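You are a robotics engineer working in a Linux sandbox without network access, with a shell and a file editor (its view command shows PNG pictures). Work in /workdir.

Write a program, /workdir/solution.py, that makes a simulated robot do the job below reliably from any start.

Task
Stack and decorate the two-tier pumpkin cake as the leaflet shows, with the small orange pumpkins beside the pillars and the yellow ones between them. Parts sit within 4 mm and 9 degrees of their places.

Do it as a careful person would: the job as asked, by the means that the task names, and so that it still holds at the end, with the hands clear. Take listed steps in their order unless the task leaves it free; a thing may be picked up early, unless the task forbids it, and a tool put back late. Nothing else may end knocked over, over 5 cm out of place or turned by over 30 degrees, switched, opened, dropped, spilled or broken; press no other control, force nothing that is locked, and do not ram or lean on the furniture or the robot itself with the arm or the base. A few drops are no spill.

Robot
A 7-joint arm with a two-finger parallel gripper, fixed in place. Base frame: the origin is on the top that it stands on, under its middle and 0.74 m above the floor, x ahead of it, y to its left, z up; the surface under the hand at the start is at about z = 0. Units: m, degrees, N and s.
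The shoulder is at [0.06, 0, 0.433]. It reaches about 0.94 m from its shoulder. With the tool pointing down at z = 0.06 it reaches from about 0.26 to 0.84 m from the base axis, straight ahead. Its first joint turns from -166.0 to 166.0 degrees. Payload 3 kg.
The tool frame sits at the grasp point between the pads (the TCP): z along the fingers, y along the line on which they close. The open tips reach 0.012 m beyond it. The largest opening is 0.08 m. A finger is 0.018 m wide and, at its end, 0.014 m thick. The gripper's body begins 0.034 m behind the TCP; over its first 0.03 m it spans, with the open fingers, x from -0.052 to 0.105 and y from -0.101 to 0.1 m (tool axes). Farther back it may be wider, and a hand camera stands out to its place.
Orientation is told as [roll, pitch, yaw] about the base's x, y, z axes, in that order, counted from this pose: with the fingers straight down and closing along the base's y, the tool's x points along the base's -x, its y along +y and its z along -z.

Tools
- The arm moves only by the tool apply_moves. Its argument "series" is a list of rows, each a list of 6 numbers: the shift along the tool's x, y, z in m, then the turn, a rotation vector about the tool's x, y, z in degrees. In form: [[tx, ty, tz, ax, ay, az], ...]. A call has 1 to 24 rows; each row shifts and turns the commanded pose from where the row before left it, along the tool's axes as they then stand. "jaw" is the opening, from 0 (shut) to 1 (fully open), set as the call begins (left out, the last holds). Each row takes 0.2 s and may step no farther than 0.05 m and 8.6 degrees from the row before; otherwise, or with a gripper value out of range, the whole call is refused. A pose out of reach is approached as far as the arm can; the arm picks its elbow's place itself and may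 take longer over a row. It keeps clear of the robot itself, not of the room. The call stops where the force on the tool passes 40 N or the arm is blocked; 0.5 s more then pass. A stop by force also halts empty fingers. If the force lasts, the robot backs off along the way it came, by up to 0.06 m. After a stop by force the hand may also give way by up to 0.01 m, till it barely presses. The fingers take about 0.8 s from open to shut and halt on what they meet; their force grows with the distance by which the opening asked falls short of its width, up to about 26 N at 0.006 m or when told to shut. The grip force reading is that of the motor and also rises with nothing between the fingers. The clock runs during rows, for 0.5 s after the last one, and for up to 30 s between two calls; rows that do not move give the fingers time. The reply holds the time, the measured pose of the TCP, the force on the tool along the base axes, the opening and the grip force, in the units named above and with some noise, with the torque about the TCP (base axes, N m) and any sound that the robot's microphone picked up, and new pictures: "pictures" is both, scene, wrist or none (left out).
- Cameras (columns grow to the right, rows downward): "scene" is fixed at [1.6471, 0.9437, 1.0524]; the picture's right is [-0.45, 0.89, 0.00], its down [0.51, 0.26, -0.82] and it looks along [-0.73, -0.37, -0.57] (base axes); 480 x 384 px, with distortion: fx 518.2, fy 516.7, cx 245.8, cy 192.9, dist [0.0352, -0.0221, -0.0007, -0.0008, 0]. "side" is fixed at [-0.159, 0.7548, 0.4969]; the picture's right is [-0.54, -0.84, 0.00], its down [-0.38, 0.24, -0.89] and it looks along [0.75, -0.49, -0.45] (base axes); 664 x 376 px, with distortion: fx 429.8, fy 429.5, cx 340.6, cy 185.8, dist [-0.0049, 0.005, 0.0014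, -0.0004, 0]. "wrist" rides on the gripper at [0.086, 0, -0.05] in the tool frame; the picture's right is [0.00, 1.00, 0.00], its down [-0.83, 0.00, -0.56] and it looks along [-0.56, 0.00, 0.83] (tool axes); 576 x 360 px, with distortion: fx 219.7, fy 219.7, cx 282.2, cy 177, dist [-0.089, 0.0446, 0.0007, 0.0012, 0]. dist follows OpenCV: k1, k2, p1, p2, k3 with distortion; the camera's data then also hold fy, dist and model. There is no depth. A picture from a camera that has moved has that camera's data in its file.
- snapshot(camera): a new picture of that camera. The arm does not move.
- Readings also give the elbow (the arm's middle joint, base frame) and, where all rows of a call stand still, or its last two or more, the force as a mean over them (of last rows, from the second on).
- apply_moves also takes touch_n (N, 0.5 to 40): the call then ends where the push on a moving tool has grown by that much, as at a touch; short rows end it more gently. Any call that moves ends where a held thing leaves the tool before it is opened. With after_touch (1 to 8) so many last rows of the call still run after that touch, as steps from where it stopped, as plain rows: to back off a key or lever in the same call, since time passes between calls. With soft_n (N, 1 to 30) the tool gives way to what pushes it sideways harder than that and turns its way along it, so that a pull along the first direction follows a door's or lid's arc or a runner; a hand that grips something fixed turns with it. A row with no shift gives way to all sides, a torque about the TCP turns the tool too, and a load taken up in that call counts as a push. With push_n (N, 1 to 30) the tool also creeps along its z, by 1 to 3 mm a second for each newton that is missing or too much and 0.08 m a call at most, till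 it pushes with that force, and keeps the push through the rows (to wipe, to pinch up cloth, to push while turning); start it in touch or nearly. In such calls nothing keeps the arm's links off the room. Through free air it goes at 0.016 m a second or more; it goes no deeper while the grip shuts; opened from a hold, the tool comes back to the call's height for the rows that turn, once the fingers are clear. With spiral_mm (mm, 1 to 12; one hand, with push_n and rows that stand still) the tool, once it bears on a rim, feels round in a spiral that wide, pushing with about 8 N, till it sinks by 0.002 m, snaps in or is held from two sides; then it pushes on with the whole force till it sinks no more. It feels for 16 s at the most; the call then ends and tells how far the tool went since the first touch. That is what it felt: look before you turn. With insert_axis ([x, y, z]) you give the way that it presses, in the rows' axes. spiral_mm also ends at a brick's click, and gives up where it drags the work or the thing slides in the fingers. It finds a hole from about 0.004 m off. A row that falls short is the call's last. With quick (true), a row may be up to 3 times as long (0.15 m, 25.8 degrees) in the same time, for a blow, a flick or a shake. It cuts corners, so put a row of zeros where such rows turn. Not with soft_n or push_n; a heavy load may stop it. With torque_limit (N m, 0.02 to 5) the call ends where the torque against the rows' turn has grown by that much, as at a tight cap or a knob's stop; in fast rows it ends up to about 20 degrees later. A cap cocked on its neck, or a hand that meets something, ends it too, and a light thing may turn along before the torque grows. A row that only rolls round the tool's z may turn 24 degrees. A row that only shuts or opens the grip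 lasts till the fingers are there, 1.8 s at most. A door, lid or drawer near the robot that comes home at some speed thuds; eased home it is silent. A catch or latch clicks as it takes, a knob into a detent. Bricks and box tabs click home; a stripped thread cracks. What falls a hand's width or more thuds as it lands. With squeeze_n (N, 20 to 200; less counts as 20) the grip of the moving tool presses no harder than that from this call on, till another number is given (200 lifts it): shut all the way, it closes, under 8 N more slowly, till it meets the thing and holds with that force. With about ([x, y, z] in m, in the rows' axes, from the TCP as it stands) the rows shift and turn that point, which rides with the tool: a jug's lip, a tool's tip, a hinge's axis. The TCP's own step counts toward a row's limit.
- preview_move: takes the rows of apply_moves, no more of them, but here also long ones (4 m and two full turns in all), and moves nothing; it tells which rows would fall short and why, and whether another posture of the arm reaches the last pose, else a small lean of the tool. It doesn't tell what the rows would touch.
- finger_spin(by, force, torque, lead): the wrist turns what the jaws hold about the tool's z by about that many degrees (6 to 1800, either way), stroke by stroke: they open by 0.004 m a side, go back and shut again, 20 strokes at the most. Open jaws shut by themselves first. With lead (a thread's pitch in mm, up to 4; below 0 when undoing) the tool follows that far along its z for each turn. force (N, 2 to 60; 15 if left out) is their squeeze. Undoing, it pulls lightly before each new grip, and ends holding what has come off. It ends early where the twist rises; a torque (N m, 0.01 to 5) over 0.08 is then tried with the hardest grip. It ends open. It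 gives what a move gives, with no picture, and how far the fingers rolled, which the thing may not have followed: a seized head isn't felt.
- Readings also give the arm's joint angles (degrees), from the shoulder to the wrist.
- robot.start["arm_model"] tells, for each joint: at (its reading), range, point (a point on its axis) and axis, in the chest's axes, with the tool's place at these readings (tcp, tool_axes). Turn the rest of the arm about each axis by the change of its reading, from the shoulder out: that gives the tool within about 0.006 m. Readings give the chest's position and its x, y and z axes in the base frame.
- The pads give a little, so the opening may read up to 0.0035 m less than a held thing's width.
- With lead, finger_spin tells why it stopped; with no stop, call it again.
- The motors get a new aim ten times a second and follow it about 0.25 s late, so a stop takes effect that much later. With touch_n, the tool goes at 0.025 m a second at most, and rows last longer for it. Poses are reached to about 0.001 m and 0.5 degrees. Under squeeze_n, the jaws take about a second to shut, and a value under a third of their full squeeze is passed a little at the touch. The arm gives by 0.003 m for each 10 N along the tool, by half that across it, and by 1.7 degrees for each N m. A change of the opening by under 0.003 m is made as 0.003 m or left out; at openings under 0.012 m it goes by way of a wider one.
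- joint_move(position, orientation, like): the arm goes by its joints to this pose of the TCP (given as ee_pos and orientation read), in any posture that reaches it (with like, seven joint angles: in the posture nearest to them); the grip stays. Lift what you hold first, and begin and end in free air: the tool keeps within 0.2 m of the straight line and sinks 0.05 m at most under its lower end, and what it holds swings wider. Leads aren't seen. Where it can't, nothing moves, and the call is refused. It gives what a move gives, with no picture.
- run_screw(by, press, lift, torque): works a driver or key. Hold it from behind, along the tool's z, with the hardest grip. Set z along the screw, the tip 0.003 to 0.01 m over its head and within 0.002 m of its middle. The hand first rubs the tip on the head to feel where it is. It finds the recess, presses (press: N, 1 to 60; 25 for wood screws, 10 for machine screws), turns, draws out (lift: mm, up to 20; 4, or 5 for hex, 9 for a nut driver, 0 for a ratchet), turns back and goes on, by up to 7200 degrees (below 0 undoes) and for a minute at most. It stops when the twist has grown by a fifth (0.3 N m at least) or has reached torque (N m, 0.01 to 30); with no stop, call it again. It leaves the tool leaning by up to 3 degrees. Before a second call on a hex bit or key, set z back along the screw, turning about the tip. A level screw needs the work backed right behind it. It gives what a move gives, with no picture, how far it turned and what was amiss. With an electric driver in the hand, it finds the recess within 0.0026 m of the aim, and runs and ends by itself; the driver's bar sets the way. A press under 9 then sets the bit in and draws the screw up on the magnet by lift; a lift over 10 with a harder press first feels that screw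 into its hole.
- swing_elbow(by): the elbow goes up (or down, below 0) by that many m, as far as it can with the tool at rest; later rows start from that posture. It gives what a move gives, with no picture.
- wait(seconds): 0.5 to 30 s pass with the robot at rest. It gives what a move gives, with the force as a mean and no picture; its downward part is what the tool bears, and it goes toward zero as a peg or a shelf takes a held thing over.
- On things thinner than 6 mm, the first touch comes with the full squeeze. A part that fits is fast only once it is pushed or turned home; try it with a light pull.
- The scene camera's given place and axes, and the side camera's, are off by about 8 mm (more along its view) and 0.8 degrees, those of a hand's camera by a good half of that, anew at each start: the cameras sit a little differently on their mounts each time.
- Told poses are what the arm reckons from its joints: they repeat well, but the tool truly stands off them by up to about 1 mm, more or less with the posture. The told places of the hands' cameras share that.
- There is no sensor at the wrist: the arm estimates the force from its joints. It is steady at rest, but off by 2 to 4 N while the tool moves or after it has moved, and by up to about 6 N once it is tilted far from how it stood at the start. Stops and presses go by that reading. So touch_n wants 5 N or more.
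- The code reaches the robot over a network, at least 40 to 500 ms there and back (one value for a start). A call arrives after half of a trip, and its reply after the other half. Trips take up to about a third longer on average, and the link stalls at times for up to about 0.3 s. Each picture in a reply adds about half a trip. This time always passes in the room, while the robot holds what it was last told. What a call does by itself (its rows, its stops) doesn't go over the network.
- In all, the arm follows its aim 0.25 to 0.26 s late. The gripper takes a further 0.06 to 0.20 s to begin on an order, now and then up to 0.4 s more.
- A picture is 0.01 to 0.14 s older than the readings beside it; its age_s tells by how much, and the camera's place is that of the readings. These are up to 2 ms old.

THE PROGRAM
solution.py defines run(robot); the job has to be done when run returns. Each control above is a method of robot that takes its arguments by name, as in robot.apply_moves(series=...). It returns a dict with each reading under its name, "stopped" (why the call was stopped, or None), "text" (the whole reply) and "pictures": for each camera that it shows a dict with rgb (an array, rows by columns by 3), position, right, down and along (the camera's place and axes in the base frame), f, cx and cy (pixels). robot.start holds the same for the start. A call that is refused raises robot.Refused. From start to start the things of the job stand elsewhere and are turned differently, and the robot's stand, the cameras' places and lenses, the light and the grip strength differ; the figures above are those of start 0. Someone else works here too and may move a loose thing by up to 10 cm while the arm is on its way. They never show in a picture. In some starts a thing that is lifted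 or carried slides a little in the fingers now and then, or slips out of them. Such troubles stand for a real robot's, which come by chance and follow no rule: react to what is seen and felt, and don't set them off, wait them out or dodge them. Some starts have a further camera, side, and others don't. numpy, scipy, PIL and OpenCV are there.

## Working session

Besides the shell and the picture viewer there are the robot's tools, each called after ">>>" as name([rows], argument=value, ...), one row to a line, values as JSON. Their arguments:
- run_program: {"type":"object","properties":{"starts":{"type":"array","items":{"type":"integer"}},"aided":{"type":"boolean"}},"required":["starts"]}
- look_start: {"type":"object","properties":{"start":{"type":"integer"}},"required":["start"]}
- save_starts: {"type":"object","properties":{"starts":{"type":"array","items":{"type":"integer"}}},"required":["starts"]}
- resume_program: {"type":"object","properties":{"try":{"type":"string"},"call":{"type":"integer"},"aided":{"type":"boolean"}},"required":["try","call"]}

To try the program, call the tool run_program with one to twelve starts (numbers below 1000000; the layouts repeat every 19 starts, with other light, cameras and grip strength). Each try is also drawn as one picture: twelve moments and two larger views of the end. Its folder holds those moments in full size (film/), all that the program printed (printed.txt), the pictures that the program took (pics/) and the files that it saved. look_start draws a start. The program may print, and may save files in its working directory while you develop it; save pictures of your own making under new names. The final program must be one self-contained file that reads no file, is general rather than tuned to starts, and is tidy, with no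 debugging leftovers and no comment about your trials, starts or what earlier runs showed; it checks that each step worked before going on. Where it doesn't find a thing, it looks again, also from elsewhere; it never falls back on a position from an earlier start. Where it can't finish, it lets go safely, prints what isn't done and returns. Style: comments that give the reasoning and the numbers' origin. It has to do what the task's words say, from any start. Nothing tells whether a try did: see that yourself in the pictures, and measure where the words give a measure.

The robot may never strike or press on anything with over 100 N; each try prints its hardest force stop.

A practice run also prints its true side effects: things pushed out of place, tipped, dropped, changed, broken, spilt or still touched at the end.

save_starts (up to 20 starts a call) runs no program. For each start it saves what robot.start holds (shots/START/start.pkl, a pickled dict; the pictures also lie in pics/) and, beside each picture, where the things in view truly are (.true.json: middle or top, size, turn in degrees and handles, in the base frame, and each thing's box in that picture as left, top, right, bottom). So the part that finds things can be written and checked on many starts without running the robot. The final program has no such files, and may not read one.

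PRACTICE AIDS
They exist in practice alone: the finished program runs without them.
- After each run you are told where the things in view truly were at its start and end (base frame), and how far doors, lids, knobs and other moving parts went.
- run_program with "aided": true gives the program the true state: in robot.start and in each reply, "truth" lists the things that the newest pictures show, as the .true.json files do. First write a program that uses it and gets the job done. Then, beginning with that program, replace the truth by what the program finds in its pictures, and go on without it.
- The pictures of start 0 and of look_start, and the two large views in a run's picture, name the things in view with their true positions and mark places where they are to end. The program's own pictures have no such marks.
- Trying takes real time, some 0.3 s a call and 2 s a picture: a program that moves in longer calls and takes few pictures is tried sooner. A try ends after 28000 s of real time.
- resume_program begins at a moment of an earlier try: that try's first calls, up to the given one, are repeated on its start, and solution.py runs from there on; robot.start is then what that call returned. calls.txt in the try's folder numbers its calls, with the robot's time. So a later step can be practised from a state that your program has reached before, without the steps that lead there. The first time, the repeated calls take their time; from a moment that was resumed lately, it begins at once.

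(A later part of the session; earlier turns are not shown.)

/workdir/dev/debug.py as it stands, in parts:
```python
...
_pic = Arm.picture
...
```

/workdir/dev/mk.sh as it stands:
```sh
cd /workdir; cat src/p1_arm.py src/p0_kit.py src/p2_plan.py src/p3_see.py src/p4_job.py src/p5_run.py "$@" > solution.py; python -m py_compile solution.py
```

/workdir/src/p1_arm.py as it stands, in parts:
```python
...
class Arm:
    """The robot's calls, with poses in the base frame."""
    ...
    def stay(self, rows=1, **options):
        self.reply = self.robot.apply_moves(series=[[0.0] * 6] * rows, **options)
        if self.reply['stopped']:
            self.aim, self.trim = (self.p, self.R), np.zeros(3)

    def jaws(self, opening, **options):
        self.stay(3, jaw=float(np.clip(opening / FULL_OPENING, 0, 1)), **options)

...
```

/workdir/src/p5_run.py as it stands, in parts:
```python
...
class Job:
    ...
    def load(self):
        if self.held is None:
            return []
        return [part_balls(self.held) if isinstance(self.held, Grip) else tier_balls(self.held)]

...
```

```bash
cd /workdir/runs; for d in 00[3-9]_* 01[02-9]_* 02[0-4]_*; do echo == $d $(wc -l < $d/printed.txt); tail -3 $d/printed.txt | cut -c1-170; done 2>/dev/null | head -110
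```

```text
== 003_start0 50
chest axes: [[1.0, 0.0, 0.0], [0.0, 1.0, -0.0002], [0.0, 0.0002, 1.0]]
stops so far: 1
stopped in row 6: the arm was blocked; the commanded pose is now the measured one
== 004_start17 27
go [0.735 0.17  0.066] err mm [0.  0.6 0.3] deg [ 0.1  0.  -0. ] F [-0.4, 1.5, -0.4] M [0.0, 0.19, -0.21] w 0.08 0.0 q [0.4, 64.0, 15.4, 104.0, 2.0, -30.8, -20.3] t 28.2 
go [0.75  0.14  0.066] err mm [ 0.5  0.  -0.4] deg [0.  0.1 0.1] F [0.5, 1.5, 0.8] M [-0.23, 0.27, -0.04] w 0.08 0.0 q [-30.4, 74.9, 37.5, 98.1, -37.9, -9.3, -31.6] t 30.
go [0.74 0.13 0.2 ] err mm [-0.3  0.1 -0.4] deg [ 0.1  0.  -0. ] F [0.2, 1.4, 1.4] M [-0.21, 0.13, 0.02] w 0.08 0.1 q [-39.2, 56.9, 45.3, 112.6, -36.2, -4.4, -26.6] t 31.
== 005_start0 39
    def p(s): return np.array(s.r['ee_pos'])
                              ~~~^^^^^^^^^^
KeyError: 'ee_pos'
== 006_start0 118
jaw 0.035 -> 0.0346 0.1 [0.4277, 0.2757, 0.1595] [-0.5, -25.2, 25.2] F [1.1, -0.5, 0.8] [0.15, 0.2, 0.12] 164.2
go [0.4277 0.2757 0.2395] err mm [ 0.4 -0.1  0.7] deg [0.1 0.  0. ] F [0.9, -0.5, 0.2] M [0.15, 0.29, 0.0] w 0.0346 0.0 q [ 83   9 -35 156  40  -8 -17] t 165.8 None []
TRUTH pillar [([0.504, 0.278, 0.07], -177.0, 0, [0.012, 0.127]), ([0.464, 0.21, 0.07], -177.0, 0, [0.012, 0.127]), ([0.426, 0.277, 0.07], -175.0, 0, [0.012, 0.127])]
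== 007_start0 33
chest axes: [[1.0, 0.0, 0.0], [0.0, 1.0, 0.0], [0.0, 0.0, 1.0]]
TRUTH small cake [([0.773, 0.194, 0.075], -176.0, 12, [0.023, 0.128])]
TRUTH small cake [([0.773, 0.194, 0.075], -176.0, 12, [0.023, 0.128])]
== 008_start0 18
[1.42, -6.04, -3.13] [-0.08, -0.27, 0.25]
TRUTH small cake [([0.766, 0.201, 0.073], -180.0, 0, [0.04, 0.106])]
TRUTH small cake [([0.766, 0.201, 0.073], -180.0, 0, [0.04, 0.106])]
== 009_start0 62
PROBE -1 25 -15 z 0.3605 spec 0.0772 F [ 0.4 -0.4 -0.7] [0.12, 0.29, -0.07]
go [ 0.8    -0.08    0.1122] err mm [-200.4   38.9  249.3] deg [16.  35.2  6.6] F [0.5, -2.9, -0.6] M [0.06, 0.09, -0.08] w 0.0043 0.0 q [-29   0  29 134 -46  40 -35] t 8
go [ 0.8  -0.08  0.3 ] err mm [-197.2   39.5   64.2] deg [15.5 34.5  6.7] F [-0.1, -3.3, 0.0] M [0.01, 0.03, -0.09] w 0.0043 0.1 q [-29   0  29 134 -46  40 -34] t 89.1 st
== 010_start0 27
NO IK [0.45 0.22 0.45] [180. -70. 100.]
NO IK [0.45 0.25 0.5 ] [180. -45.  90.]
NO IK [0.55 0.25 0.5 ] [180. -45. 130.]
== 012_start0 86
PROBE -1 25 -30 z 0.0665 spec 0.0772 F [0.2 0.5 2. ] [0.02, 0.07, 0.11] [ 0.454 -0.787 -0.418]
go [0.6622 0.3087 0.1122] err mm [-0.9  0.2 -0.4] deg [-0.3 -0.1  0. ] F [1.9, -3.5, -1.7] M [-0.03, 0.13, -0.19] w 0.0032 0.1 q [ 47  59  -8  86 -68  67  20] t 359.9 Non
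go [0.6622 0.3087 0.3   ] err mm [-2.8  0.8 -0.1] deg [-0.2  0.   0. ] F [0.7, -4.5, -1.4] M [-0.04, 0.04, 0.18] w 0.0032 0.0 q [ 48  36  -8  97 -67  72   9] t 361.9 None
== 013_start0 49
go [0.7031 0.1838 0.1867] err mm [-177.3  130.3  111.2] deg [-49.4   5.3  37.4] F [2.0, -2.1, -1.9] M [0.46, 0.08, 0.09] w 0.0 20.5 q [ 146  -37 -115  149    0  -32   12]
   TRUTH level [([0.757, 0.209, 0.073], -177.0, 0, [0.04, 0.106])]
   TRUTH later [([0.757, 0.209, 0.073], -177.0, 0, [0.04, 0.106])]
== 014_start0 26
   TRUTH lift [([0.771, 0.194, 0.075], 172.0, 12, [0.024, 0.127])] w 0.0 17.6 F [0.6, -4.9, -2.2] [0.06, -0.09, 0.14]
   TRUTH level [([0.771, 0.194, 0.075], 172.0, 12, [0.024, 0.127])] w 0.0 17.5 F [1.4, -5.1, -4.0] [-0.19, -0.32, 0.02]
   TRUTH later [([0.771, 0.194, 0.075], 172.0, 12, [0.024, 0.127])] w 0.0 18.1 F [1.4, -5.0, -4.0] [-0.2, -0.3, 0.01]
== 015_start0 11
   TRUTH w [([0.764, 0.203, 0.076], -177.0, 8, [0.03, 0.122])] w 0.0799 0.5 F [0.7, -4.1, -4.0] [-0.1, -0.28, 0.07]
   TRUTH a11_t12 [([0.766, 0.203, 0.077], -177.0, 11, [0.027, 0.128])] w 0.0799 0.4 F [-0.1, -4.0, -3.5] [-0.11, -0.22, 0.21]
   TRUTH w [([0.766, 0.202, 0.077], -177.0, 11, [0.027, 0.128])] w 0.0799 0.4 F [-0.1, -4.0, -3.5] [-0.11, -0.22, 0.21]
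== 016_start0 7
   TRUTH s0.005 [([0.757, 0.209, 0.073], -177.0, 0, [0.04, 0.106])] w 0.0799 0.3 F [2.5, -4.4, -1.9] [0.3, -0.01, 0.09]
   TRUTH s0.01 [([0.757, 0.209, 0.073], -177.0, 0, [0.04, 0.106])] w 0.0796 0.1 F [1.0, -3.8, -2.4] [0.18, -0.12, 0.12]
   TRUTH s0.015 [([0.757, 0.209, 0.073], -177.0, 0, [0.04, 0.106])] w 0.0796 0.1 F [1.0, -3.8, -2.1] [0.22, 0.03, 0.1]
== 017_start0 24
     expect [0.7649 0.2019 0.    ]
   TRUTH a25 [([0.805, 0.17, 0.062], -174.0, 27, [-0.009, 0.133])] w 0.0796 0.0 F [-0.3, -3.8, -2.4] [0.02, -0.12, 0.22]
     expect [0.7657 0.2012 0.    ]
== 018_start0 25
   TRUTH lift [([0.773, 0.199, 0.135], -177.0, 10, [0.086, 0.183])] w 0.0022 25.9 F [0.7, -5.4, -6.8] [0.06, -0.1, 0.22]
   TRUTH level [([0.772, 0.2, 0.207], -178.0, 0, [0.174, 0.24])] w 0.0022 25.9 F [1.2, -5.6, -6.9] [-0.05, -0.16, 0.19]
   TRUTH later [([0.772, 0.2, 0.207], -178.0, 0, [0.174, 0.24])] w 0.0022 25.9 F [1.2, -5.7, -6.8] [-0.05, -0.15, 0.19]
== 019_start0 11
   TRUTH w2 [([0.772, 0.2, 0.077], -176.0, 9, [0.03, 0.124])] w 0.0072 25.9 F [0.3, -2.4, 2.0] [0.0, -0.35, -0.02]
   TRUTH w4 [([0.772, 0.2, 0.077], -176.0, 8, [0.03, 0.123])] w 0.0072 26.3 F [1.3, -2.7, 1.8] [0.02, -0.34, 0.02]
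   TRUTH w10 [([0.772, 0.2, 0.076], -176.0, 8, [0.03, 0.123])] w 0.0068 26.3 F [0.9, -2.8, 2.2] [0.04, -0.3, 0.01]
== 020_start0 3
   TRUTH held [([0.772, 0.2, 0.076], -176.0, 8, [0.03, 0.123])] w 0.0068 25.8 F [0.9, -2.8, 2.2] [0.04, -0.3, 0.01]
   TRUTH open [([0.772, 0.201, 0.076], -176.0, 9, [0.028, 0.123])] w 0.0119 0.1 F [0.5, -2.7, -1.1] [0.15, -0.03, 0.06]
   TRUTH open [([0.772, 0.201, 0.076], -176.0, 9, [0.028, 0.123])] w 0.0119 0.1 F [0.5, -2.7, -1.1] [0.15, -0.04, 0.06]
== 021_start0 3
   TRUTH held [([0.771, 0.2, 0.078], -177.0, 10, [0.028, 0.127])] w 0.0061 26.1 F [4.7, -4.5, -0.1] [-0.05, -0.27, -0.09]
   TRUTH open [([0.772, 0.198, 0.076], -178.0, 9, [0.029, 0.123])] w 0.0122 0.0 F [2.5, -3.6, -1.4] [0.19, -0.01, -0.03]
   TRUTH open [([0.772, 0.198, 0.076], -178.0, 9, [0.029, 0.123])] w 0.0122 0.1 F [2.7, -3.5, -1.5] [0.19, -0.03, -0.06]
== 022_start0 3
   TRUTH held [([0.771, 0.2, 0.079], -177.0, 14, [0.023, 0.134])] w 0.004 26.1 F [2.3, -5.7, 0.0] [0.0, -0.37, -0.08]
   TRUTH open [([0.776, 0.198, 0.076], -177.0, 12, [0.025, 0.127])] w 0.0122 0.3 F [0.3, -4.4, -1.1] [0.33, -0.12, 0.12]
   TRUTH open [([0.776, 0.198, 0.076], -177.0, 12, [0.025, 0.127])] w 0.0122 0.2 F [0.6, -4.5, -1.2] [0.33, -0.13, 0.12]
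== 023_start0 14
   TRUTH lift [([0.8, 0.16, 0.061], -176.0, 27, [-0.01, 0.132])] w 0.0482 0.0 F [-0.2, -4.9, -1.6] [-0.05, 0.16, 0.1]
   TRUTH level [([0.8, 0.16, 0.061], -176.0, 27, [-0.01, 0.133])] w 0.0482 0.1 F [0.8, -7.1, -2.0] [-0.25, 0.01, 0.02]
   TRUTH later [([0.8, 0.16, 0.061], -176.0, 27, [-0.01, 0.133])] w 0.0482 0.2 F [1.0, -7.0, -1.8] [-0.23, 0.03, 0.0]
== 024_start0 21
   TRUTH s11 [([0.796, 0.19, 0.074], -177.0, 4, [0.035, 0.114])] w 0.0799 1.6 F [-6.0, 3.7, 4.9] [-0.04, 0.04, -0.02]
   TRUTH lift [([0.798, 0.186, 0.075], -176.0, 8, [0.03, 0.121])] w 0.0796 0.0 F [0.1, -1.1, -0.8] [0.08, 0.21, -0.15]
   TRUTH lift2 [([0.798, 0.186, 0.075], -176.0, 8, [0.03, 0.121])] w 0.0796 0.1 F [0.7, 0.3, 0.6] [-0.11, 0.24, -0.07]
```

```bash
cd /workdir/runs; for d in 018_* 019_*; do echo == $d; cut -c1-150 $d/printed.txt; done; for d in 02[5-9]_* 03[0-9]_*; do echo == $d $(wc -l < $d/printed.txt); tail -2 $d/printed.txt | cut -c1-150; done 2>/dev/null | head -70
```

```text
== 018_start0
   th 41.0
jm [0.6869 0.2479 0.2125] err [ 0.  -0.5  0.2] deg [-0.1  0.  -0.1] like [  26.   35.    1.  108.  -85.   39. -143.] q [26.2, 34.8, 0.6, 108.1, -84.8,
go [0.6869 0.2479 0.0625] err mm [ 1.4  1.  14.6] deg [ 0.1  0.2 -0.7] F [0.8, -2.9, -0.4] M [0.26, 0.11, 0.12] w 0.0126 0.1 q [  28   53   -2   97  -
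   TRUTH pre [([0.757, 0.209, 0.073], -177.0, 0, [0.04, 0.106])] w 0.0126 0.1 F [0.8, -2.9, -0.4] [0.26, 0.11, 0.12]
   th 41.0
   TRUTH s0 [([0.759, 0.207, 0.073], -178.0, 0, [0.04, 0.106])] w 0.0126 0.0 F [2.4, 0.0, 1.6] [0.02, 0.52, -0.09]
   th 41.0
   TRUTH s11 [([0.766, 0.203, 0.073], -177.0, 0, [0.04, 0.106])] w 0.0126 0.2 F [-3.0, -1.1, 0.7] [0.02, 0.24, 0.03]
   th 39.0
   TRUTH a3.5 [([0.767, 0.203, 0.074], -178.0, 3, [0.036, 0.113])] w 0.0126 0.1 F [-2.9, 0.6, -0.6] [0.08, 0.02, 0.01]
   th 37.0
   TRUTH a7 [([0.771, 0.201, 0.075], -177.0, 8, [0.029, 0.121])] w 0.0126 0.0 F [-1.6, -1.2, -0.8] [0.21, -0.17, 0.12]
jaw 0 -> 0.0079 25.8 [0.7119, 0.2346, 0.0715] [53.9, 0.3, -118.5] F [1.0, -1.4, 2.1] [-0.02, -0.4, 0.01] 187.0
   TRUTH shut [([0.772, 0.2, 0.076], -178.0, 8, [0.03, 0.122])] w 0.0079 25.8 F [1.0, -1.4, 2.1] [-0.02, -0.4, 0.01]
   th 33.5
go [0.7074 0.2365 0.0746] err mm [ 2.4 -2.5  1.4] deg [-0.3 -0.5  0.1] F [4.7, -4.5, -0.1] M [-0.05, -0.27, -0.09] w 0.0061 26.5 q [  31   56   -5   9
   TRUTH a12 [([0.771, 0.2, 0.078], -177.0, 10, [0.028, 0.127])] w 0.0061 26.5 F [4.7, -4.5, -0.1] [-0.05, -0.27, -0.09]
   th 29.0
go [0.7085 0.2359 0.0814] err mm [ 1.6 -1.6  0.7] deg [-0.4 -0.5  0.3] F [2.3, -5.7, 0.0] M [0.0, -0.37, -0.08] w 0.004 25.6 q [  33   56   -6   95 -1
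   TRUTH a17 [([0.771, 0.2, 0.079], -177.0, 14, [0.023, 0.134])] w 0.004 25.6 F [2.3, -5.7, 0.0] [0.0, -0.37, -0.08]
   th 24
   TRUTH a24 [([0.773, 0.199, 0.079], -176.0, 22, [0.014, 0.145])] w 0.0018 26.1 F [2.4, -5.1, -2.1] [0.07, -0.14, -0.02]
   TRUTH lift [([0.773, 0.199, 0.135], -177.0, 10, [0.086, 0.183])] w 0.0022 25.9 F [0.7, -5.4, -6.8] [0.06, -0.1, 0.22]
   TRUTH level [([0.772, 0.2, 0.207], -178.0, 0, [0.174, 0.24])] w 0.0022 25.9 F [1.2, -5.6, -6.9] [-0.05, -0.16, 0.19]
   TRUTH later [([0.772, 0.2, 0.207], -178.0, 0, [0.174, 0.24])] w 0.0022 25.9 F [1.2, -5.7, -6.8] [-0.05, -0.15, 0.19]
== 019_start0
jm [0.687  0.2478 0.2125] err [ 0.5 -0.3  0.5] deg [ 0.  -0.2 -0. ] like [  26.   35.    1.  108.  -84.   39. -144.] q [25.9, 34.8, 0.7, 108.1, -84.4,
go [0.687  0.2478 0.0625] err mm [1.6 0.3 2.4] deg [ 0.7  1.6 -0.7] F [4.8, -3.1, 2.0] M [0.15, 0.49, 0.02] w 0.0126 0.0 q [  27   55   -1   96  -91  
   TRUTH pre [([0.757, 0.209, 0.073], -177.0, 0, [0.04, 0.106])] w 0.0126 0.0 F [4.8, -3.1, 2.0] [0.15, 0.49, 0.02]
   TRUTH s11 [([0.766, 0.204, 0.073], -176.0, 0, [0.04, 0.106])] w 0.0126 0.5 F [-3.2, -2.4, 0.2] [0.14, -0.06, 0.13]
   TRUTH a7 [([0.77, 0.202, 0.075], -176.0, 7, [0.031, 0.12])] w 0.0126 0.0 F [-0.2, -2.0, -1.9] [0.18, 0.03, 0.09]
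jaw 0 -> 0.0072 26.4 [0.7097, 0.2352, 0.073] [53.9, 0.1, -119.0] F [0.7, -2.6, 1.6] [0.03, -0.3, 0.0] 186.9
   TRUTH shut [([0.772, 0.2, 0.077], -176.0, 9, [0.03, 0.124])] w 0.0072 26.4 F [0.7, -2.6, 1.6] [0.03, -0.3, 0.0]
   TRUTH w1 [([0.772, 0.2, 0.077], -176.0, 9, [0.03, 0.124])] w 0.0072 26.0 F [0.2, -2.4, 2.2] [0.01, -0.34, 0.0]
   TRUTH w2 [([0.772, 0.2, 0.077], -176.0, 9, [0.03, 0.124])] w 0.0072 25.9 F [0.3, -2.4, 2.0] [0.0, -0.35, -0.02]
   TRUTH w4 [([0.772, 0.2, 0.077], -176.0, 8, [0.03, 0.123])] w 0.0072 26.3 F [1.3, -2.7, 1.8] [0.02, -0.34, 0.02]
   TRUTH w10 [([0.772, 0.2, 0.076], -176.0, 8, [0.03, 0.123])] w 0.0068 26.3 F [0.9, -2.8, 2.2] [0.04, -0.3, 0.01]
== 025_start0 11
   TRUTH lift [([0.767, 0.203, 0.074], -178.0, 3, [0.036, 0.112])] w 0.0706 1.1 F [-1.8, 1.9, 0.1] [0.0, 0.34, 0.04]
   TRUTH lift2 [([0.768, 0.202, 0.075], -178.0, 6, [0.033, 0.117])] w 0.0698 0.1 F [1.5, -0.1, 0.4] [-0.03, 0.15, -0.18]
== 026_start0 25
   TRUTH level [([0.804, 0.16, 0.06], -172.0, 27, [-0.011, 0.131])] w 0.0457 0.1 F [0.8, -5.8, -4.1] [-0.37, -0.26, 0.03]
   TRUTH later [([0.804, 0.16, 0.06], -172.0, 27, [-0.011, 0.131])] w 0.0457 0.0 F [0.8, -5.8, -3.9] [-0.38, -0.25, 0.04]
== 027_start0 36
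level    shift -46.8 side -0.6 z  43.5 tilt 28 yaw -174.0 tip r  75.6 w 0.0479 f 0.1 err [-2.1  4.8  1.9] []
later    shift -46.8 side -0.6 z  43.5 tilt 28 yaw -174.0 tip r  75.6 w 0.0479 f 0.0 err [-2.1  4.8  1.9] []
== 028_start0 17
level    shift -88.9 side 10.9 z  35.3 tilt 20 yaw 172.0 tip r 100.8 w 0.05 f 0.1 err [-0.2 -0.6  0.1] []
later    shift -88.9 side 10.9 z  35.3 tilt 20 yaw 172.0 tip r 100.8 w 0.05 f 0.1 err [-0.2 -0.6  0.1] []
== 029_start0 11
[12.5, 12.2, 12.7, 12.6, 12.2]
w0.032   shift -16.2 side -0.8 z  53.7 tilt 23 yaw -169.0 tip r  38.3 w 0.0349 f 12.2 err [ 0.3 -0.9 -0.5] []
== 030_start0 13
level    shift -55.6 side -9.0 z  36.3 tilt 27 yaw -172.0 tip r 126.7 w 0.0 f 20.3 err [ 0.   0.  -0.1] []
later    shift -55.6 side -9.0 z  36.3 tilt 27 yaw -172.0 tip r 126.7 w 0.0 f 19.9 err [ 0.   0.  -0.1] []
== 031_start0 12
level    shift -88.2 side 45.0 z  32.5 tilt 22 yaw 145.0 tip r 121.9 w 0.0043 f 0.0 err [ 0.2 -0.8  0.1] []
later    shift -88.2 side 45.0 z  32.5 tilt 22 yaw 145.0 tip r 121.8 w 0.0043 f 0.1 err [ 0.3 -0.8  0.2] []
== 032_start0 17
lift     shift -22.1 side -0.2 z 107.2 tilt 8 yaw -177.0 tip r  58.5 w 0.0022 f 26.2 err [-0.   0.3 -0.7] []
level    shift -23.1 side  0.3 z 193.0 tilt 3 yaw -177.0 tip r  58.5 w 0.0022 f 26.3 err [ 0.2  0.4 -0.4] []
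== 033_start0 18
level    shift -21.7 side -0.1 z 194.0 tilt 3 yaw -177.0 tip r  57.4 w 0.0022 f 26.0 err [-0.3  0.2 -0.6] []
level    shift -21.7 side -0.1 z 194.0 tilt 3 yaw -177.0 tip r  57.4 w 0.0022 f 26.1 err [-0.3  0.2 -0.6] []
== 034_start0 57
     wait 0.0155 16.5 279.9 None
  ask 0.04 -> 0.0403 0.1 281.2 None
== 035_start0 16
level    shift  -6.5 side  0.9 z 156.9 tilt 44 yaw -168.0 tip r  42.3 w 0.0065 f 16.7 err [-0.6 -0.1 -1. ] []
level    shift  -4.9 side  0.5 z 156.2 tilt 45 yaw -168.0 tip r  40.7 w 0.0065 f 16.5 err [-0.6 -0.1 -1. ] []
== 036_start0 3
jm [0.16 0.52 0.2 ] err [-0.4 -0.1 -0.3] deg [ 0.  -0.1  0. ] like [ 79.  20.  -0. 131.  -0.  29. -68.] q [74.5, 19.6, 4.4, 131.6, -3.2, 28.9, -65.5] 
jm [0.16 0.52 0.2 ] err [-0.1 -0.1 -0.3] deg [0.1 0.  0.1] like [  79.   20.    0.  131.   -0.   29. -158.] q [76.3, 19.6, 2.6, 131.6, -1.7, 28.7, -15
== 037_start0 37
level    shift -20.7 side  2.1 z  52.0 tilt 0 yaw -177.0 tip r  54.3 w 0.0025 f 0.1 err [ 0.7 -0.9 -0.3] []
later    shift -20.7 side  2.1 z  52.0 tilt 0 yaw -177.0 tip r  54.3 w 0.0025 f 0.0 err [ 0.7 -0.9 -0.3] []
== 038_start0 10
go [0.6926 0.2451 0.0872] err mm [ 3.8 -2.   1.9] deg [-0.  -0.4 -0.3] F [11.5, -3.4, 2.0] M [0.49, 0.5, -0.36] w 0.0702 0.0 q [  34   54   -7   98  -
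away     shift -16.3 side -0.4 z  52.2 tilt 8 yaw -176.0 tip r 131.1 w 0.0702 f 0.2 err [ 0.  -0.6 -0.2] []
== 039_start0 30
level    shift -29.3 side  0.4 z 185.2 tilt 8 yaw -177.0 tip r  59.1 w 0.0025 f 26.1 err [ 0.1  0.2 -0.3] []
level    shift -29.6 side  0.8 z 182.4 tilt 11 yaw -177.0 tip r  59.3 w 0.0022 f 26.3 err [ 0.1  0.2 -0.3] []
```

View /workdir/runs/018_start0/film.png

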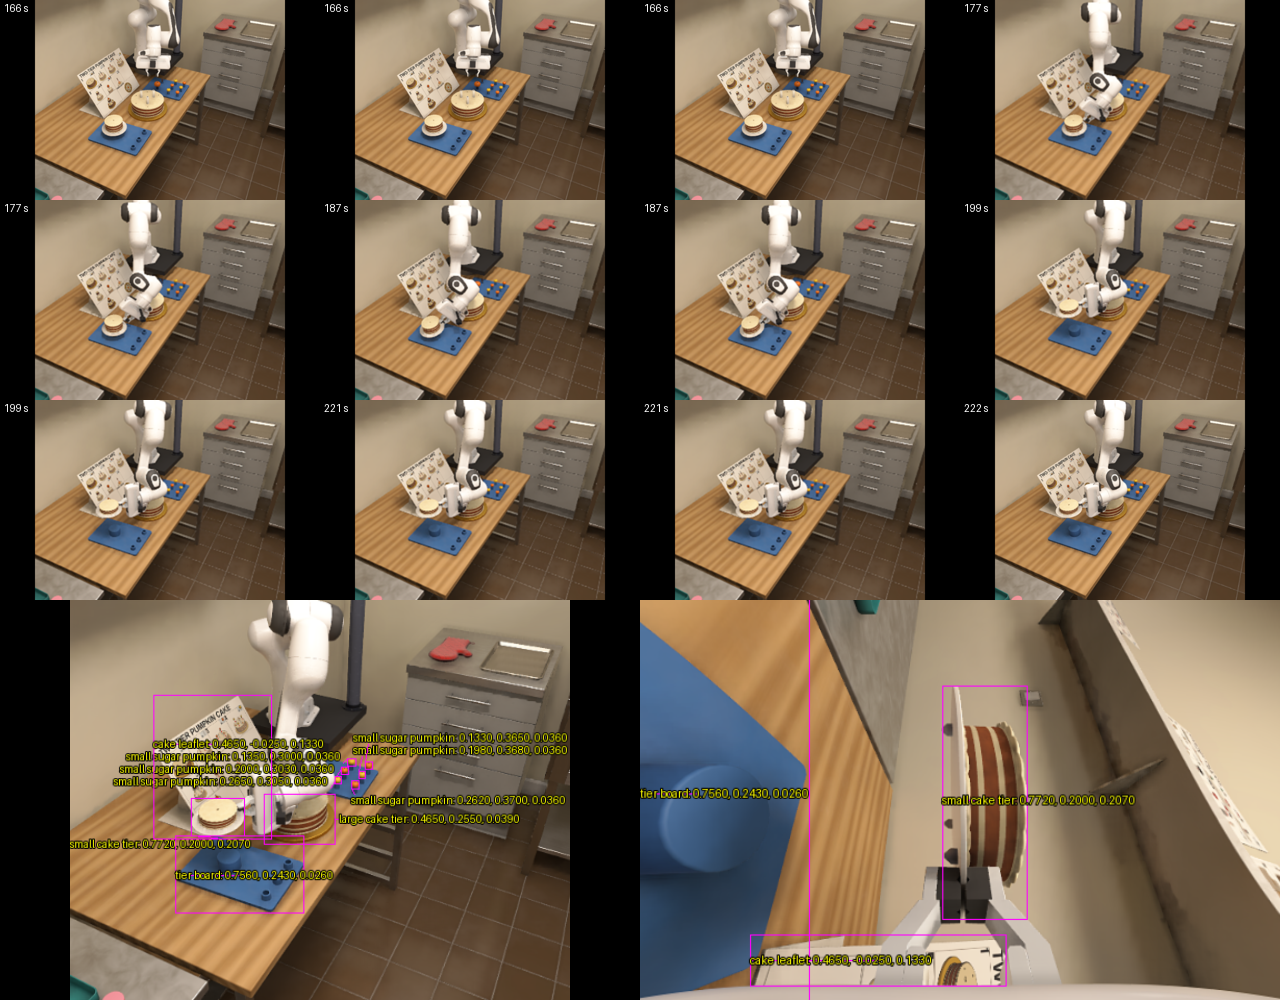

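```bash
cd /workdir/runs; ls -d 0[4-7]* | tr '\n' ' '; echo; grep -l "left the tool" 0[4-7]*/*.txt | tr '\n' ' '; echo; for d in 06[456]_*; do echo $d $(grep -h -i -e "left the" -e sandw -e "tier" $d/log.txt $d/printed.txt 2>/dev/null | cut -c1-110 | head -4 | tr '\n' '|'); done | cut -c1-420
```

```text
040_start0 041_start0 042_start0 043_start0 044_start0 045_start0 046_start0 047_start0 048_start0 049_start0 050_start0 051_start0 052_start0 053_start0 054_start0 055_start0 056_start0 057_start0 058_start0 059_start0 060_start0 061_start0 062_start0 063_start0 064_start0 065_start0 066_start1 066_start10 066_start11 066_start12 066_start2 066_start3 066_start4 066_start5 066_start6 066_start7 066_start8 066_start9 067_start9 068_start9 069_start9 070_start9 071_start9 072_start9 073_start9 074_start9 075_start0 076_start0 077_start0 078_start9 079_start9 
041_start0/printed.txt 047_start0/printed.txt 063_start0/printed.txt 066_start1/printed.txt 066_start11/printed.txt 
064_start0
065_start0 tier 119.0 [ 33 54 0 78 -61 71 -141] None| CHANGE small cake tier [0.757, 0.209, 0.073] -177.0 -> [0.763, 0.197, 0.21] -176.0 15 t 407.5| CHANGE small cake tier [0.763, 0.197, 0.21] -176.0 -> [0.468, 0.251, 0.223] -180.0 16 t 410.7| CHANGE small cake tier [0.468, 0.251, 0.223] -180.0 -> [0.468, 0.248, 0.171] -180.0 16 t 413.6|
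066_start1 tier 76.0 [ -19 52 0 82 -67 64 -143] None| CHANGE small cake tier [0.676, -0.42, 0.073] 140.0 -> [0.672, -0.433, 0.211] 140.0 15 t 386.6| CHANGE small cake tier [0.672, -0.433, 0.211] 140.0 -> [0.473, -0.188, 0.222] 135.0 16 t 389.8| CHANGE small cake tier [0.473, -0.188, 0.222] 135.0 -> [0.472, -0.192, 0.17] 135.0 16 t 392.4|
066_start10 tier 114.0 [ 36 57 0 72 -56 77 -141] None| CHANGE small cake tier [0.74, 0.229, 0.073] 168.0 -> [0.745, 0.217, 0.21] 169.0 15 t 406.5| CHANGE small cake tier [0.745, 0.217, 0.21] 169.0 -> [0.468, 0.25, 0.222] -180.0 16 t 410.0| CHANGE small cake tier [0.468, 0.25, 0.222] -180.0 -> [0.469, 0.249, 0.169] -180.0 16 t 412.8|
066_start11 tier 187.0 [ 18 40 1 102 -148 20 -115] None| CHANGE small cake tier [0.78, 0.246, 0.073] -169.0 -> [0.871, 0.245, 0.043] -154.0 24 t 491.2| held [-13.1 -28.3 135.3] -154.0 24 0.0408 0.0 stopped in row 4: the held thing left the tool; the commanded|[('cake pillar', [0.504, 0.278, 0.07], 0), ('cake pillar', [0.426, 0.278, 0.07], 0), ('cake pillar', [0.464, 0|
066_start12 tier 115.0 [ 30 54 0 79 -61 71 -141] None| CHANGE small cake tier [0.766, 0.165, 0.073] 179.0 -> [0.771, 0.153, 0.211] -180.0 14 t 489.2| CHANGE small cake tier [0.771, 0.153, 0.211] -180.0 -> [0.467, 0.2, 0.223] -180.0 15 t 493.2| CHANGE small cake tier [0.467, 0.2, 0.223] -180.0 -> [0.469, 0.198, 0.171] -180.0 15 t 496.7|
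066_start2 tier 111.0 [ 37 60 0 68 -54 81 -141] None| CHANGE small cake tier [0.733, 0.237, 0.073] 175.0 -> [0.738, 0.224, 0.211] 175.0 15 t 409.9| CHANGE small cake tier [0.738, 0.224, 0.211] 175.0 -> [0.467, 0.25, 0.223] -180.0 16 t 413.3| CHANGE small cake tier [0.467, 0.25, 0.223] -180.0 -> [0.468, 0.248, 0.171] -180.0 16 t 416.1|
066_start3 tier 121.0 [ 36 52 0 82 -62 70 -140] None| CHANGE small cake tier [0.736, 0.23, 0.073] -175.0 -> [0.742, 0.22, 0.21] -175.0 15 t 371.1| CHANGE small cake tier [0.742, 0.22, 0.21] -175.0 -> [0.468, 0.251, 0.222] -180.0 16 t 373.8| CHANGE small cake tier [0.468, 0.251, 0.222] -180.0 -> [0.468, 0.248, 0.17] -180.0 16 t 376.3|
066_start4 tier 116.0 [ 36 62 0 63 -56 78 -145] None| CHANGE small cake tier [0.763, 0.248, 0.073] 180.0 -> [0.769, 0.236, 0.209] -180.0 15 t 439.6| CHANGE small cake tier [0.769, 0.236, 0.209] -180.0 -> [0.468, 0.25, 0.222] -180.0 16 t 443.4| CHANGE small cake tier [0.468, 0.25, 0.222] -180.0 -> [0.468, 0.248, 0.17] -180.0 16 t 446.5|
066_start5 tier 183.0 [ 17 38 1 106 -146 22 -114] None| CHANGE small cake tier [0.775, 0.211, 0.073] -179.0 -> [0.788, 0.211, 0.211] -179.0 15 t 432.5| CHANGE small cake tier [0.788, 0.211, 0.211] -179.0 -> [0.473, 0.256, 0.22] -179.0 20 t 436.0| CHANGE small cake tier [0.473, 0.256, 0.22] -179.0 -> [0.473, 0.256, 0.168] 180.0 20 t 439.3|
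066_start6 tier 119.0 [ 35 55 0 76 -60 73 -142] None| CHANGE small cake tier [0.749, 0.232, 0.073] -177.0 -> [0.756, 0.219, 0.211] -176.0 15 t 426.8| CHANGE small cake tier [0.756, 0.219, 0.211] -176.0 -> [0.467, 0.25, 0.223] -180.0 16 t 430.1| CHANGE small cake tier [0.467, 0.25, 0.223] -180.0 -> [0.468, 0.248, 0.17] -180.0 16 t 433.1|
066_start7 tier 127.0 [ 34 51 0 83 -66 65 -142] None| CHANGE small cake tier [0.757, 0.234, 0.073] -169.0 -> [0.765, 0.222, 0.21] -168.0 15 t 384.6| CHANGE small cake tier [0.765, 0.222, 0.21] -168.0 -> [0.468, 0.25, 0.223] -180.0 16 t 387.4| CHANGE small cake tier [0.468, 0.25, 0.223] -180.0 -> [0.467, 0.248, 0.17] -180.0 16 t 390.0|
066_start8 tier 110.0 [ 37 60 0 66 -53 82 -141] None| CHANGE small cake tier [0.734, 0.234, 0.073] 174.0 -> [0.739, 0.221, 0.21] 174.0 15 t 424.6| CHANGE small cake tier [0.739, 0.221, 0.21] 174.0 -> [0.467, 0.251, 0.222] -180.0 16 t 428.2| CHANGE small cake tier [0.467, 0.251, 0.222] -180.0 -> [0.469, 0.248, 0.17] -180.0 16 t 431.2|
066_start9 tier 63.0 [ -17 56 0 74 -57 76 -141] None| CHANGE small cake tier [0.657, -0.397, 0.073] 131.0 -> [0.624, -0.469, 0.052] 134.0 21 t 395.8|[('cake pillar', [0.517, -0.196, 0.07], 0), ('cake pillar', [0.463, -0.14, 0.07], 0), ('cake pillar', [0.442, |
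```

```bash
cd /workdir; cat > dev/e.py <<'E'
def run(robot):
    arm=Arm(robot)
    def rel():
        r=robot.snapshot(camera='wrist'); t=[t for t in r['truth'] if t['name']=='small cake tier'][0]
        return np.round(arm.R.T@(t['centre']-arm.p)*1e3,1)[1:],t['tilt'],t['size'][2]
    for w in [0.043]*3+[0.042]*3+[0.044]*2:
        t0=arm.reply['clock']; out=[]
        for i in range(3):
            if i==0: arm.jaws(w)
            else: arm.stay(3)
            out.append('%.1f:%.1f/%.1f%s'%(arm.reply['clock']-t0,arm.width*1e3,arm.squeeze,'S' if arm.reply['stopped'] else ''))
        print(w,*out,*rel())
        if arm.squeeze<0.5: break
        arm.jaws(0.06)
E
sh dev/mk.sh dev/debug.py dev/e0.py dev/e.py
```

```text
(no output)
```

>>> resume_program(try="092_start11", call=273, aided=true)

```text
start 11: the program ran to its end; ended at 525 s after 4 calls; force stops 0; side effects: cake upper broken; picture: runs/099_start11/film.png
truly, at the start (base frame, m): cake pillar middle [0.687, 0.38, 0.07], turned -169.0 degrees; cake pillar middle [0.751, 0.393, 0.07], turned -169.0 degrees; cake pillar middle [0.814, 0.406, 0.07], turned -169.0 degrees; small sugar pumpkin middle [0.223, 0.401, 0.036], turned -174.0 degrees; small sugar pumpkin middle [0.158, 0.394, 0.036], turned -174.0 degrees; small sugar pumpkin middle [0.165, 0.329, 0.036], turned -174.0 degrees; small sugar pumpkin middle [0.23, 0.336, 0.036], turned -174.0 degrees; small sugar pumpkin middle [0.093, 0.387, 0.036], turned -174.0 degrees; small sugar pumpkin middle [0.1, 0.322, 0.036], turned -174.0 degrees; small cake tier middle [0.781, 0.246, 0.073], turned -169.0 degrees; large sugar pumpkin middle [0.215, 0.239, 0.041], turned -174.0 degrees; cinnamon stick middle [0.13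, 0.23, 0.032], turned -174.0 degrees; large cake tier middle [0.465, 0.255, 0.039], turned -180.0 degrees; cake leaflet middle [0.449, -0.026, 0.133], turned 178.0 degrees
truly, at the end (base frame, m): cake pillar middle [0.465, 0.21, 0.07], turned -46.0 degrees; cake pillar middle [0.505, 0.278, 0.07], turned -113.0 degrees; cake pillar middle [0.426, 0.278, 0.07], turned -121.0 degrees; small sugar pumpkin middle [0.465, 0.174, 0.08], turned 6.0 degrees; small sugar pumpkin middle [0.536, 0.214, 0.08], turned 81.0 degrees; small sugar pumpkin middle [0.394, 0.295, 0.08], turned 172.0 degrees; small sugar pumpkin middle [0.465, 0.336, 0.08], turned -164.0 degrees; small sugar pumpkin middle [0.536, 0.295, 0.08], turned 147.0 degrees; small sugar pumpkin middle [0.394, 0.214, 0.08], turned 66.0 degrees; small cake tier middle [0.836, 0.165, 0.043], turned -175.0 degrees; large sugar pumpkin middle [0.215, 0.239, 0.041], turned -174.0 degrees; cinnamon stick middle [0.13, 0.23, 0.032], turned -174.0 degrees; tier board middle [0.774, 0.281, 0.026], turned -169.0 degrees; large cake tier middle [0.465, 0.255, 0.039], turned -180.0 degrees; cake leaflet middle [0.449, -0.026, 0.133], turned 178.0 degrees
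0.043 2.0:43.2/0.9S 3.5:43.2/0.0 5.1:43.2/0.0 [-15.8 139.3] 23 0.066
```

>>> resume_program(try="092_start0", call=262, aided=true)

```text
start 0: the program ran to its end; ended at 442 s after 14 calls; force stops 0; side effects: cake upper broken; picture: runs/100_start0/film.png
truly, at the start (base frame, m): cake pillar middle [0.684, 0.355, 0.07], turned -177.0 degrees; cake pillar middle [0.749, 0.358, 0.07], turned -177.0 degrees; cake pillar middle [0.814, 0.362, 0.07], turned -177.0 degrees; small sugar pumpkin middle [0.262, 0.37, 0.036], turned -178.0 degrees; small sugar pumpkin middle [0.198, 0.368, 0.036], turned -178.0 degrees; small sugar pumpkin middle [0.2, 0.303, 0.036], turned -178.0 degrees; small sugar pumpkin middle [0.265, 0.305, 0.036], turned -178.0 degrees; small sugar pumpkin middle [0.133, 0.365, 0.036], turned -178.0 degrees; small sugar pumpkin middle [0.135, 0.3, 0.036], turned -178.0 degrees; small cake tier middle [0.757, 0.209, 0.073], turned -177.0 degrees; large sugar pumpkin middle [0.244, 0.21, 0.041], turned -178.0 degrees; cinnamon stick middle [0.159, 0.206, 0.032], turned -178.0 degrees; cake leaflet middle [0.465, -0.025, 0.133], turned 180.0 degrees; large cake tier middle [0.465, 0.255, 0.039], turned -180.0 degrees
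truly, at the end (base frame, m): cake pillar middle [0.503, 0.277, 0.07], turned -83.0 degrees; cake pillar middle [0.426, 0.277, 0.07], turned -109.0 degrees; cake pillar middle [0.464, 0.21, 0.07], turned -102.0 degrees; small sugar pumpkin middle [0.535, 0.296, 0.08], turned 112.0 degrees; small sugar pumpkin middle [0.465, 0.336, 0.08], turned -168.0 degrees; small sugar pumpkin middle [0.465, 0.174, 0.08], turned -12.0 degrees; small sugar pumpkin middle [0.394, 0.214, 0.08], turned 123.0 degrees; small sugar pumpkin middle [0.396, 0.296, 0.08], turned -133.0 degrees; small sugar pumpkin middle [0.535, 0.214, 0.08], turned 117.0 degrees; small cake tier middle [0.799, 0.12, 0.044], turned -178.0 degrees; large sugar pumpkin middle [0.244, 0.21, 0.041], turned -178.0 degrees; cinnamon stick middle [0.159, 0.206, 0.032], turned -178.0 degrees; tier board middle [0.755, 0.243, 0.026], turned -177.0 degrees; large cake tier middle [0.465, 0.255, 0.039], turned -180.0 degrees; cake leaflet middle [0.465, -0.025, 0.133], turned 180.0 degrees
0.043 2.3:43.9/3.4S 3.6:44.3/4.6 4.9:44.3/4.9 [-8.9 43.9] 23 0.066
0.043 1.6:42.8/0.4S 2.9:43.6/2.4 4.2:43.6/2.2 [-10.4  55.1] 24 0.066
0.043 1.4:42.8/0.0 2.7:42.8/0.0 4.0:42.8/0.0 [-14.4 139.4] 23 0.066
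```

```bash
cd /workdir; cat > dev/e.py <<'E'
def run(robot):
    arm=Arm(robot); log=[]
    arm.jaws(0.06); log.append(('ref',arm.width,[_pic(arm)['rgb']],0))
    sg=1
    for w in [0.051,0.05,0.049,0.048,0.047,0.046]:
        arm.jaws(0.06); sg=-sg
        t0=arm.reply['clock']
        arm.reply=r=robot.apply_moves(series=[[0.0015*sg,0,0,0,0,0]],jaw=w/0.08,pictures='wrist'); ims=[r['pictures']['wrist']['rgb']]
        s='%.1f:%.1f/%.1f%s'%(r['clock']-t0,arm.width*1e3,arm.squeeze,'S' if r['stopped'] else ''); t1=r['clock']
        for i in range(12):
            r=robot.snapshot(camera='wrist'); ims.append(r['pictures']['wrist']['rgb'])
        t=[t for t in r['truth'] if t['name']=='small cake tier'][0]
        ims.append(_pic(arm)['rgb']); log.append((w,arm.width,ims,(arm.reply['clock']-t1-0.8)/12))
        print(w,s,'%.1f/%.1f'%(arm.width*1e3,arm.squeeze),arm.reply['stopped'],np.round(arm.R.T@(t['centre']-arm.p)*1e3,1)[1:],t['tilt'])
        if t['centre'][2]<0.07: break
    pickle.dump(log,open('ser.pkl','wb'))
E
sh dev/mk.sh dev/debug.py dev/e0.py dev/e.py
cat > dev/ser.py <<'E'
import pickle,sys,cv2,numpy as np
log=pickle.load(open(f'/workdir/runs/{sys.argv[1]}/ser.pkl','rb'))
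ref=log[0][2][0].astype(np.float32); w0=log[0][1]
def pos(im):
    # the upper finger's grey base, right side
    T=ref[285:325,385:435]; r=cv2.matchTemplate(im.astype(np.float32)[285:325,330:460],T,cv2.TM_SQDIFF)[0]; i=r.argmin(); i=min(max(i,1),len(r)-2)
    return i+0.5*(r[i-1]-r[i+1])/(r[i-1]-2*r[i]+r[i+1])
x0=pos(ref); xs=[pos(l[2][-1])-x0 for l in log[1:]]; ws=[l[1]-w0 for l in log[1:]]; k=np.dot(xs,ws)/np.dot(xs,xs)
for w,we,ims,dt in log[1:]: print(w,'dt %.2f'%dt,' '.join('%.1f'%((w0+k*(pos(i)-x0))*1e3) for i in ims),'| %.1f'%(we*1e3))
cv2.imwrite('/workdir/dev/a.png',cv2.rectangle(log[0][2][0][...,::-1].copy(),(385,285),(435,325),(0,0,255)))
E
```

```text
(no output)
```

>>> resume_program(try="092_start11", call=273, aided=true)

```text
start 11: the program ran to its end; ended at 587 s after 77 calls; force stops 0; side effects: none; picture: runs/101_start11/film.png
truly, at the start (base frame, m): cake pillar middle [0.687, 0.38, 0.07], turned -169.0 degrees; cake pillar middle [0.751, 0.393, 0.07], turned -169.0 degrees; cake pillar middle [0.814, 0.406, 0.07], turned -169.0 degrees; small sugar pumpkin middle [0.223, 0.401, 0.036], turned -174.0 degrees; small sugar pumpkin middle [0.158, 0.394, 0.036], turned -174.0 degrees; small sugar pumpkin middle [0.165, 0.329, 0.036], turned -174.0 degrees; small sugar pumpkin middle [0.23, 0.336, 0.036], turned -174.0 degrees; small sugar pumpkin middle [0.093, 0.387, 0.036], turned -174.0 degrees; small sugar pumpkin middle [0.1, 0.322, 0.036], turned -174.0 degrees; small cake tier middle [0.781, 0.246, 0.073], turned -169.0 degrees; large sugar pumpkin middle [0.215, 0.239, 0.041], turned -174.0 degrees; cinnamon stick middle [0.13, 0.23, 0.032], turned -174.0 degrees; large cake tier middle [0.465,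 0.255, 0.039], turned -180.0 degrees; cake leaflet middle [0.449, -0.026, 0.133], turned 178.0 degrees
truly, at the end (base frame, m): cake pillar middle [0.465, 0.21, 0.07], turned -46.0 degrees; cake pillar middle [0.505, 0.278, 0.07], turned -113.0 degrees; cake pillar middle [0.426, 0.278, 0.07], turned -121.0 degrees; small sugar pumpkin middle [0.465, 0.174, 0.08], turned 6.0 degrees; small sugar pumpkin middle [0.536, 0.214, 0.08], turned 81.0 degrees; small sugar pumpkin middle [0.394, 0.295, 0.08], turned 172.0 degrees; small sugar pumpkin middle [0.465, 0.336, 0.08], turned -164.0 degrees; small sugar pumpkin middle [0.536, 0.295, 0.08], turned 147.0 degrees; small sugar pumpkin middle [0.394, 0.214, 0.08], turned 66.0 degrees; small cake tier middle [0.825, 0.178, 0.054], turned -170.0 degrees; large sugar pumpkin middle [0.215, 0.239, 0.041], turned -174.0 degrees; cinnamon stick middle [0.13, 0.23, 0.032], turned -174.0 degrees; tier board middle [0.774, 0.281, 0.026], turned -169.0 degrees; large cake tier middle [0.465, 0.255, 0.039], turned -180.0 degrees; cake leaflet middle [0.449, -0.026, 0.133], turned 178.0 degrees
0.051 1.5:49.4/3.2S 49.6/3.0 None [-7.8 40.3] 20
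0.05 1.7:50.2/2.4 50.0/2.8 stopped in row 1: the held thing left the tool; the commanded pose is now the measured one [-7.  42.6] 20
0.049 1.4:42.0/12.8S 48.2/1.2 None [-7.6 51.1] 21
0.048 1.5:47.0/2.0S 46.8/2.2 None [-7.8 53.1] 21
0.047 1.7:44.4/0.1 47.6/0.1 None [ -7.5 119.9] 21
```

```bash
cd /workdir; python dev/ser.py 101_start11
```

```text
0.051 dt 0.72 49.4 49.7 49.4 49.3 49.3 49.2 49.3 49.5 49.4 49.5 49.3 49.3 49.2 49.3 | 49.6
0.05 dt 0.69 50.0 49.9 50.2 49.9 50.1 50.0 50.0 50.0 50.1 50.1 50.2 50.1 49.9 49.8 | 50.0
0.049 dt 0.72 41.9 49.9 41.6 49.5 42.2 49.8 48.2 48.3 48.4 48.3 48.3 48.2 48.1 48.5 | 48.2
0.048 dt 0.71 46.8 47.0 46.9 47.1 46.6 46.9 46.9 46.9 46.9 46.9 47.1 47.1 46.9 47.0 | 46.8
0.047 dt 0.70 44.7 47.6 47.6 47.9 47.7 47.8 47.8 47.7 47.5 47.6 47.6 47.6 47.8 47.5 | 47.6
```

```bash
cd /workdir; sed -i 's/arm.jaws(0.06); log/arm.jaws(0.06,squeeze_n=20); log/; s/range(12)/range(5)/; s#0.8)/12#0.8)/5#; s/\[0.051,0.05,0.049,0.048,0.047,0.046\]/[0.051,0.05,0.049,0.048,0.047,0.046,0.045]/' dev/e.py; sh dev/mk.sh dev/debug.py dev/e0.py dev/e.py
```

```text
(no output)
```

>>> resume_program(try="092_start11", call=273, aided=true)

```text
start 11: the program ran to its end; ended at 558 s after 34 calls; force stops 0; side effects: none; picture: runs/102_start11/film.png
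truly, at the start (base frame, m): cake pillar middle [0.687, 0.38, 0.07], turned -169.0 degrees; cake pillar middle [0.751, 0.393, 0.07], turned -169.0 degrees; cake pillar middle [0.814, 0.406, 0.07], turned -169.0 degrees; small sugar pumpkin middle [0.223, 0.401, 0.036], turned -174.0 degrees; small sugar pumpkin middle [0.158, 0.394, 0.036], turned -174.0 degrees; small sugar pumpkin middle [0.165, 0.329, 0.036], turned -174.0 degrees; small sugar pumpkin middle [0.23, 0.336, 0.036], turned -174.0 degrees; small sugar pumpkin middle [0.093, 0.387, 0.036], turned -174.0 degrees; small sugar pumpkin middle [0.1, 0.322, 0.036], turned -174.0 degrees; small cake tier middle [0.781, 0.246, 0.073], turned -169.0 degrees; large sugar pumpkin middle [0.215, 0.239, 0.041], turned -174.0 degrees; cinnamon stick middle [0.13, 0.23, 0.032], turned -174.0 degrees; large cake tier middle [0.465, 0.255, 0.039], turned -180.0 degrees; cake leaflet middle [0.449, -0.026, 0.133], turned 178.0 degrees
truly, at the end (base frame, m): cake pillar middle [0.465, 0.21, 0.07], turned -46.0 degrees; cake pillar middle [0.505, 0.278, 0.07], turned -113.0 degrees; cake pillar middle [0.426, 0.278, 0.07], turned -121.0 degrees; small sugar pumpkin middle [0.465, 0.174, 0.08], turned 6.0 degrees; small sugar pumpkin middle [0.536, 0.214, 0.08], turned 81.0 degrees; small sugar pumpkin middle [0.394, 0.295, 0.08], turned 172.0 degrees; small sugar pumpkin middle [0.465, 0.336, 0.08], turned -164.0 degrees; small sugar pumpkin middle [0.536, 0.295, 0.08], turned 147.0 degrees; small sugar pumpkin middle [0.394, 0.214, 0.08], turned 66.0 degrees; small cake tier middle [0.813, 0.183, 0.057], turned -169.0 degrees; large sugar pumpkin middle [0.215, 0.239, 0.041], turned -174.0 degrees; cinnamon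 stick middle [0.13, 0.23, 0.032], turned -174.0 degrees; tier board middle [0.774, 0.281, 0.026], turned -169.0 degrees; large cake tier middle [0.465, 0.255, 0.039], turned -180.0 degrees; cake leaflet middle [0.449, -0.026, 0.133], turned 178.0 degrees
0.051 1.6:50.2/3.7S 50.0/2.2 None [-6.7 41.5] 20
0.05 1.8:50.0/2.5 50.0/2.2 stopped in row 1: the held thing left the tool; the commanded pose is now the measured one [-8.2 44.8] 21
0.049 2.6:49.2/1.7S 49.0/1.1 None [-6.7 49.5] 20
0.048 1.7:48.0/0.1 48.0/0.1 None [ -8.7 108.7] 23
```

```bash
cd /workdir; python dev/ser.py 102_start11
```

```text
0.051 dt 0.78 50.4 50.2 50.0 49.9 49.8 49.8 49.8 | 50.0
0.05 dt 0.74 50.1 50.1 49.9 49.9 49.8 49.9 50.1 | 50.0
0.049 dt 0.76 48.7 49.0 48.8 48.9 48.9 48.9 49.0 | 49.0
0.048 dt 0.76 48.4 48.1 48.3 48.1 48.1 48.2 48.1 | 48.0
```

```bash
cd /workdir; cat > dev/e.py <<'E'
def run(robot):
    arm=Arm(robot)
    for d in (0.0008,0.0012,0.0016,0.002,0.0025):
        arm.jaws(0.076); w=0.072; arm.jaws(w); out=['%.1f'%(arm.width*1e3)]
        for i in range(4):
            w-=d; t0=arm.reply['clock']; arm.jaws(w); a=arm.width; t=arm.reply['clock']-t0; arm.stay(3); out.append('%.1f>%.1f,%.1f(%.1f)'%(w*1e3,a*1e3,arm.width*1e3,t))
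        print(d,*out)
E
sh dev/mk.sh dev/debug.py dev/e0.py dev/e.py
```

```text
(no output)
```

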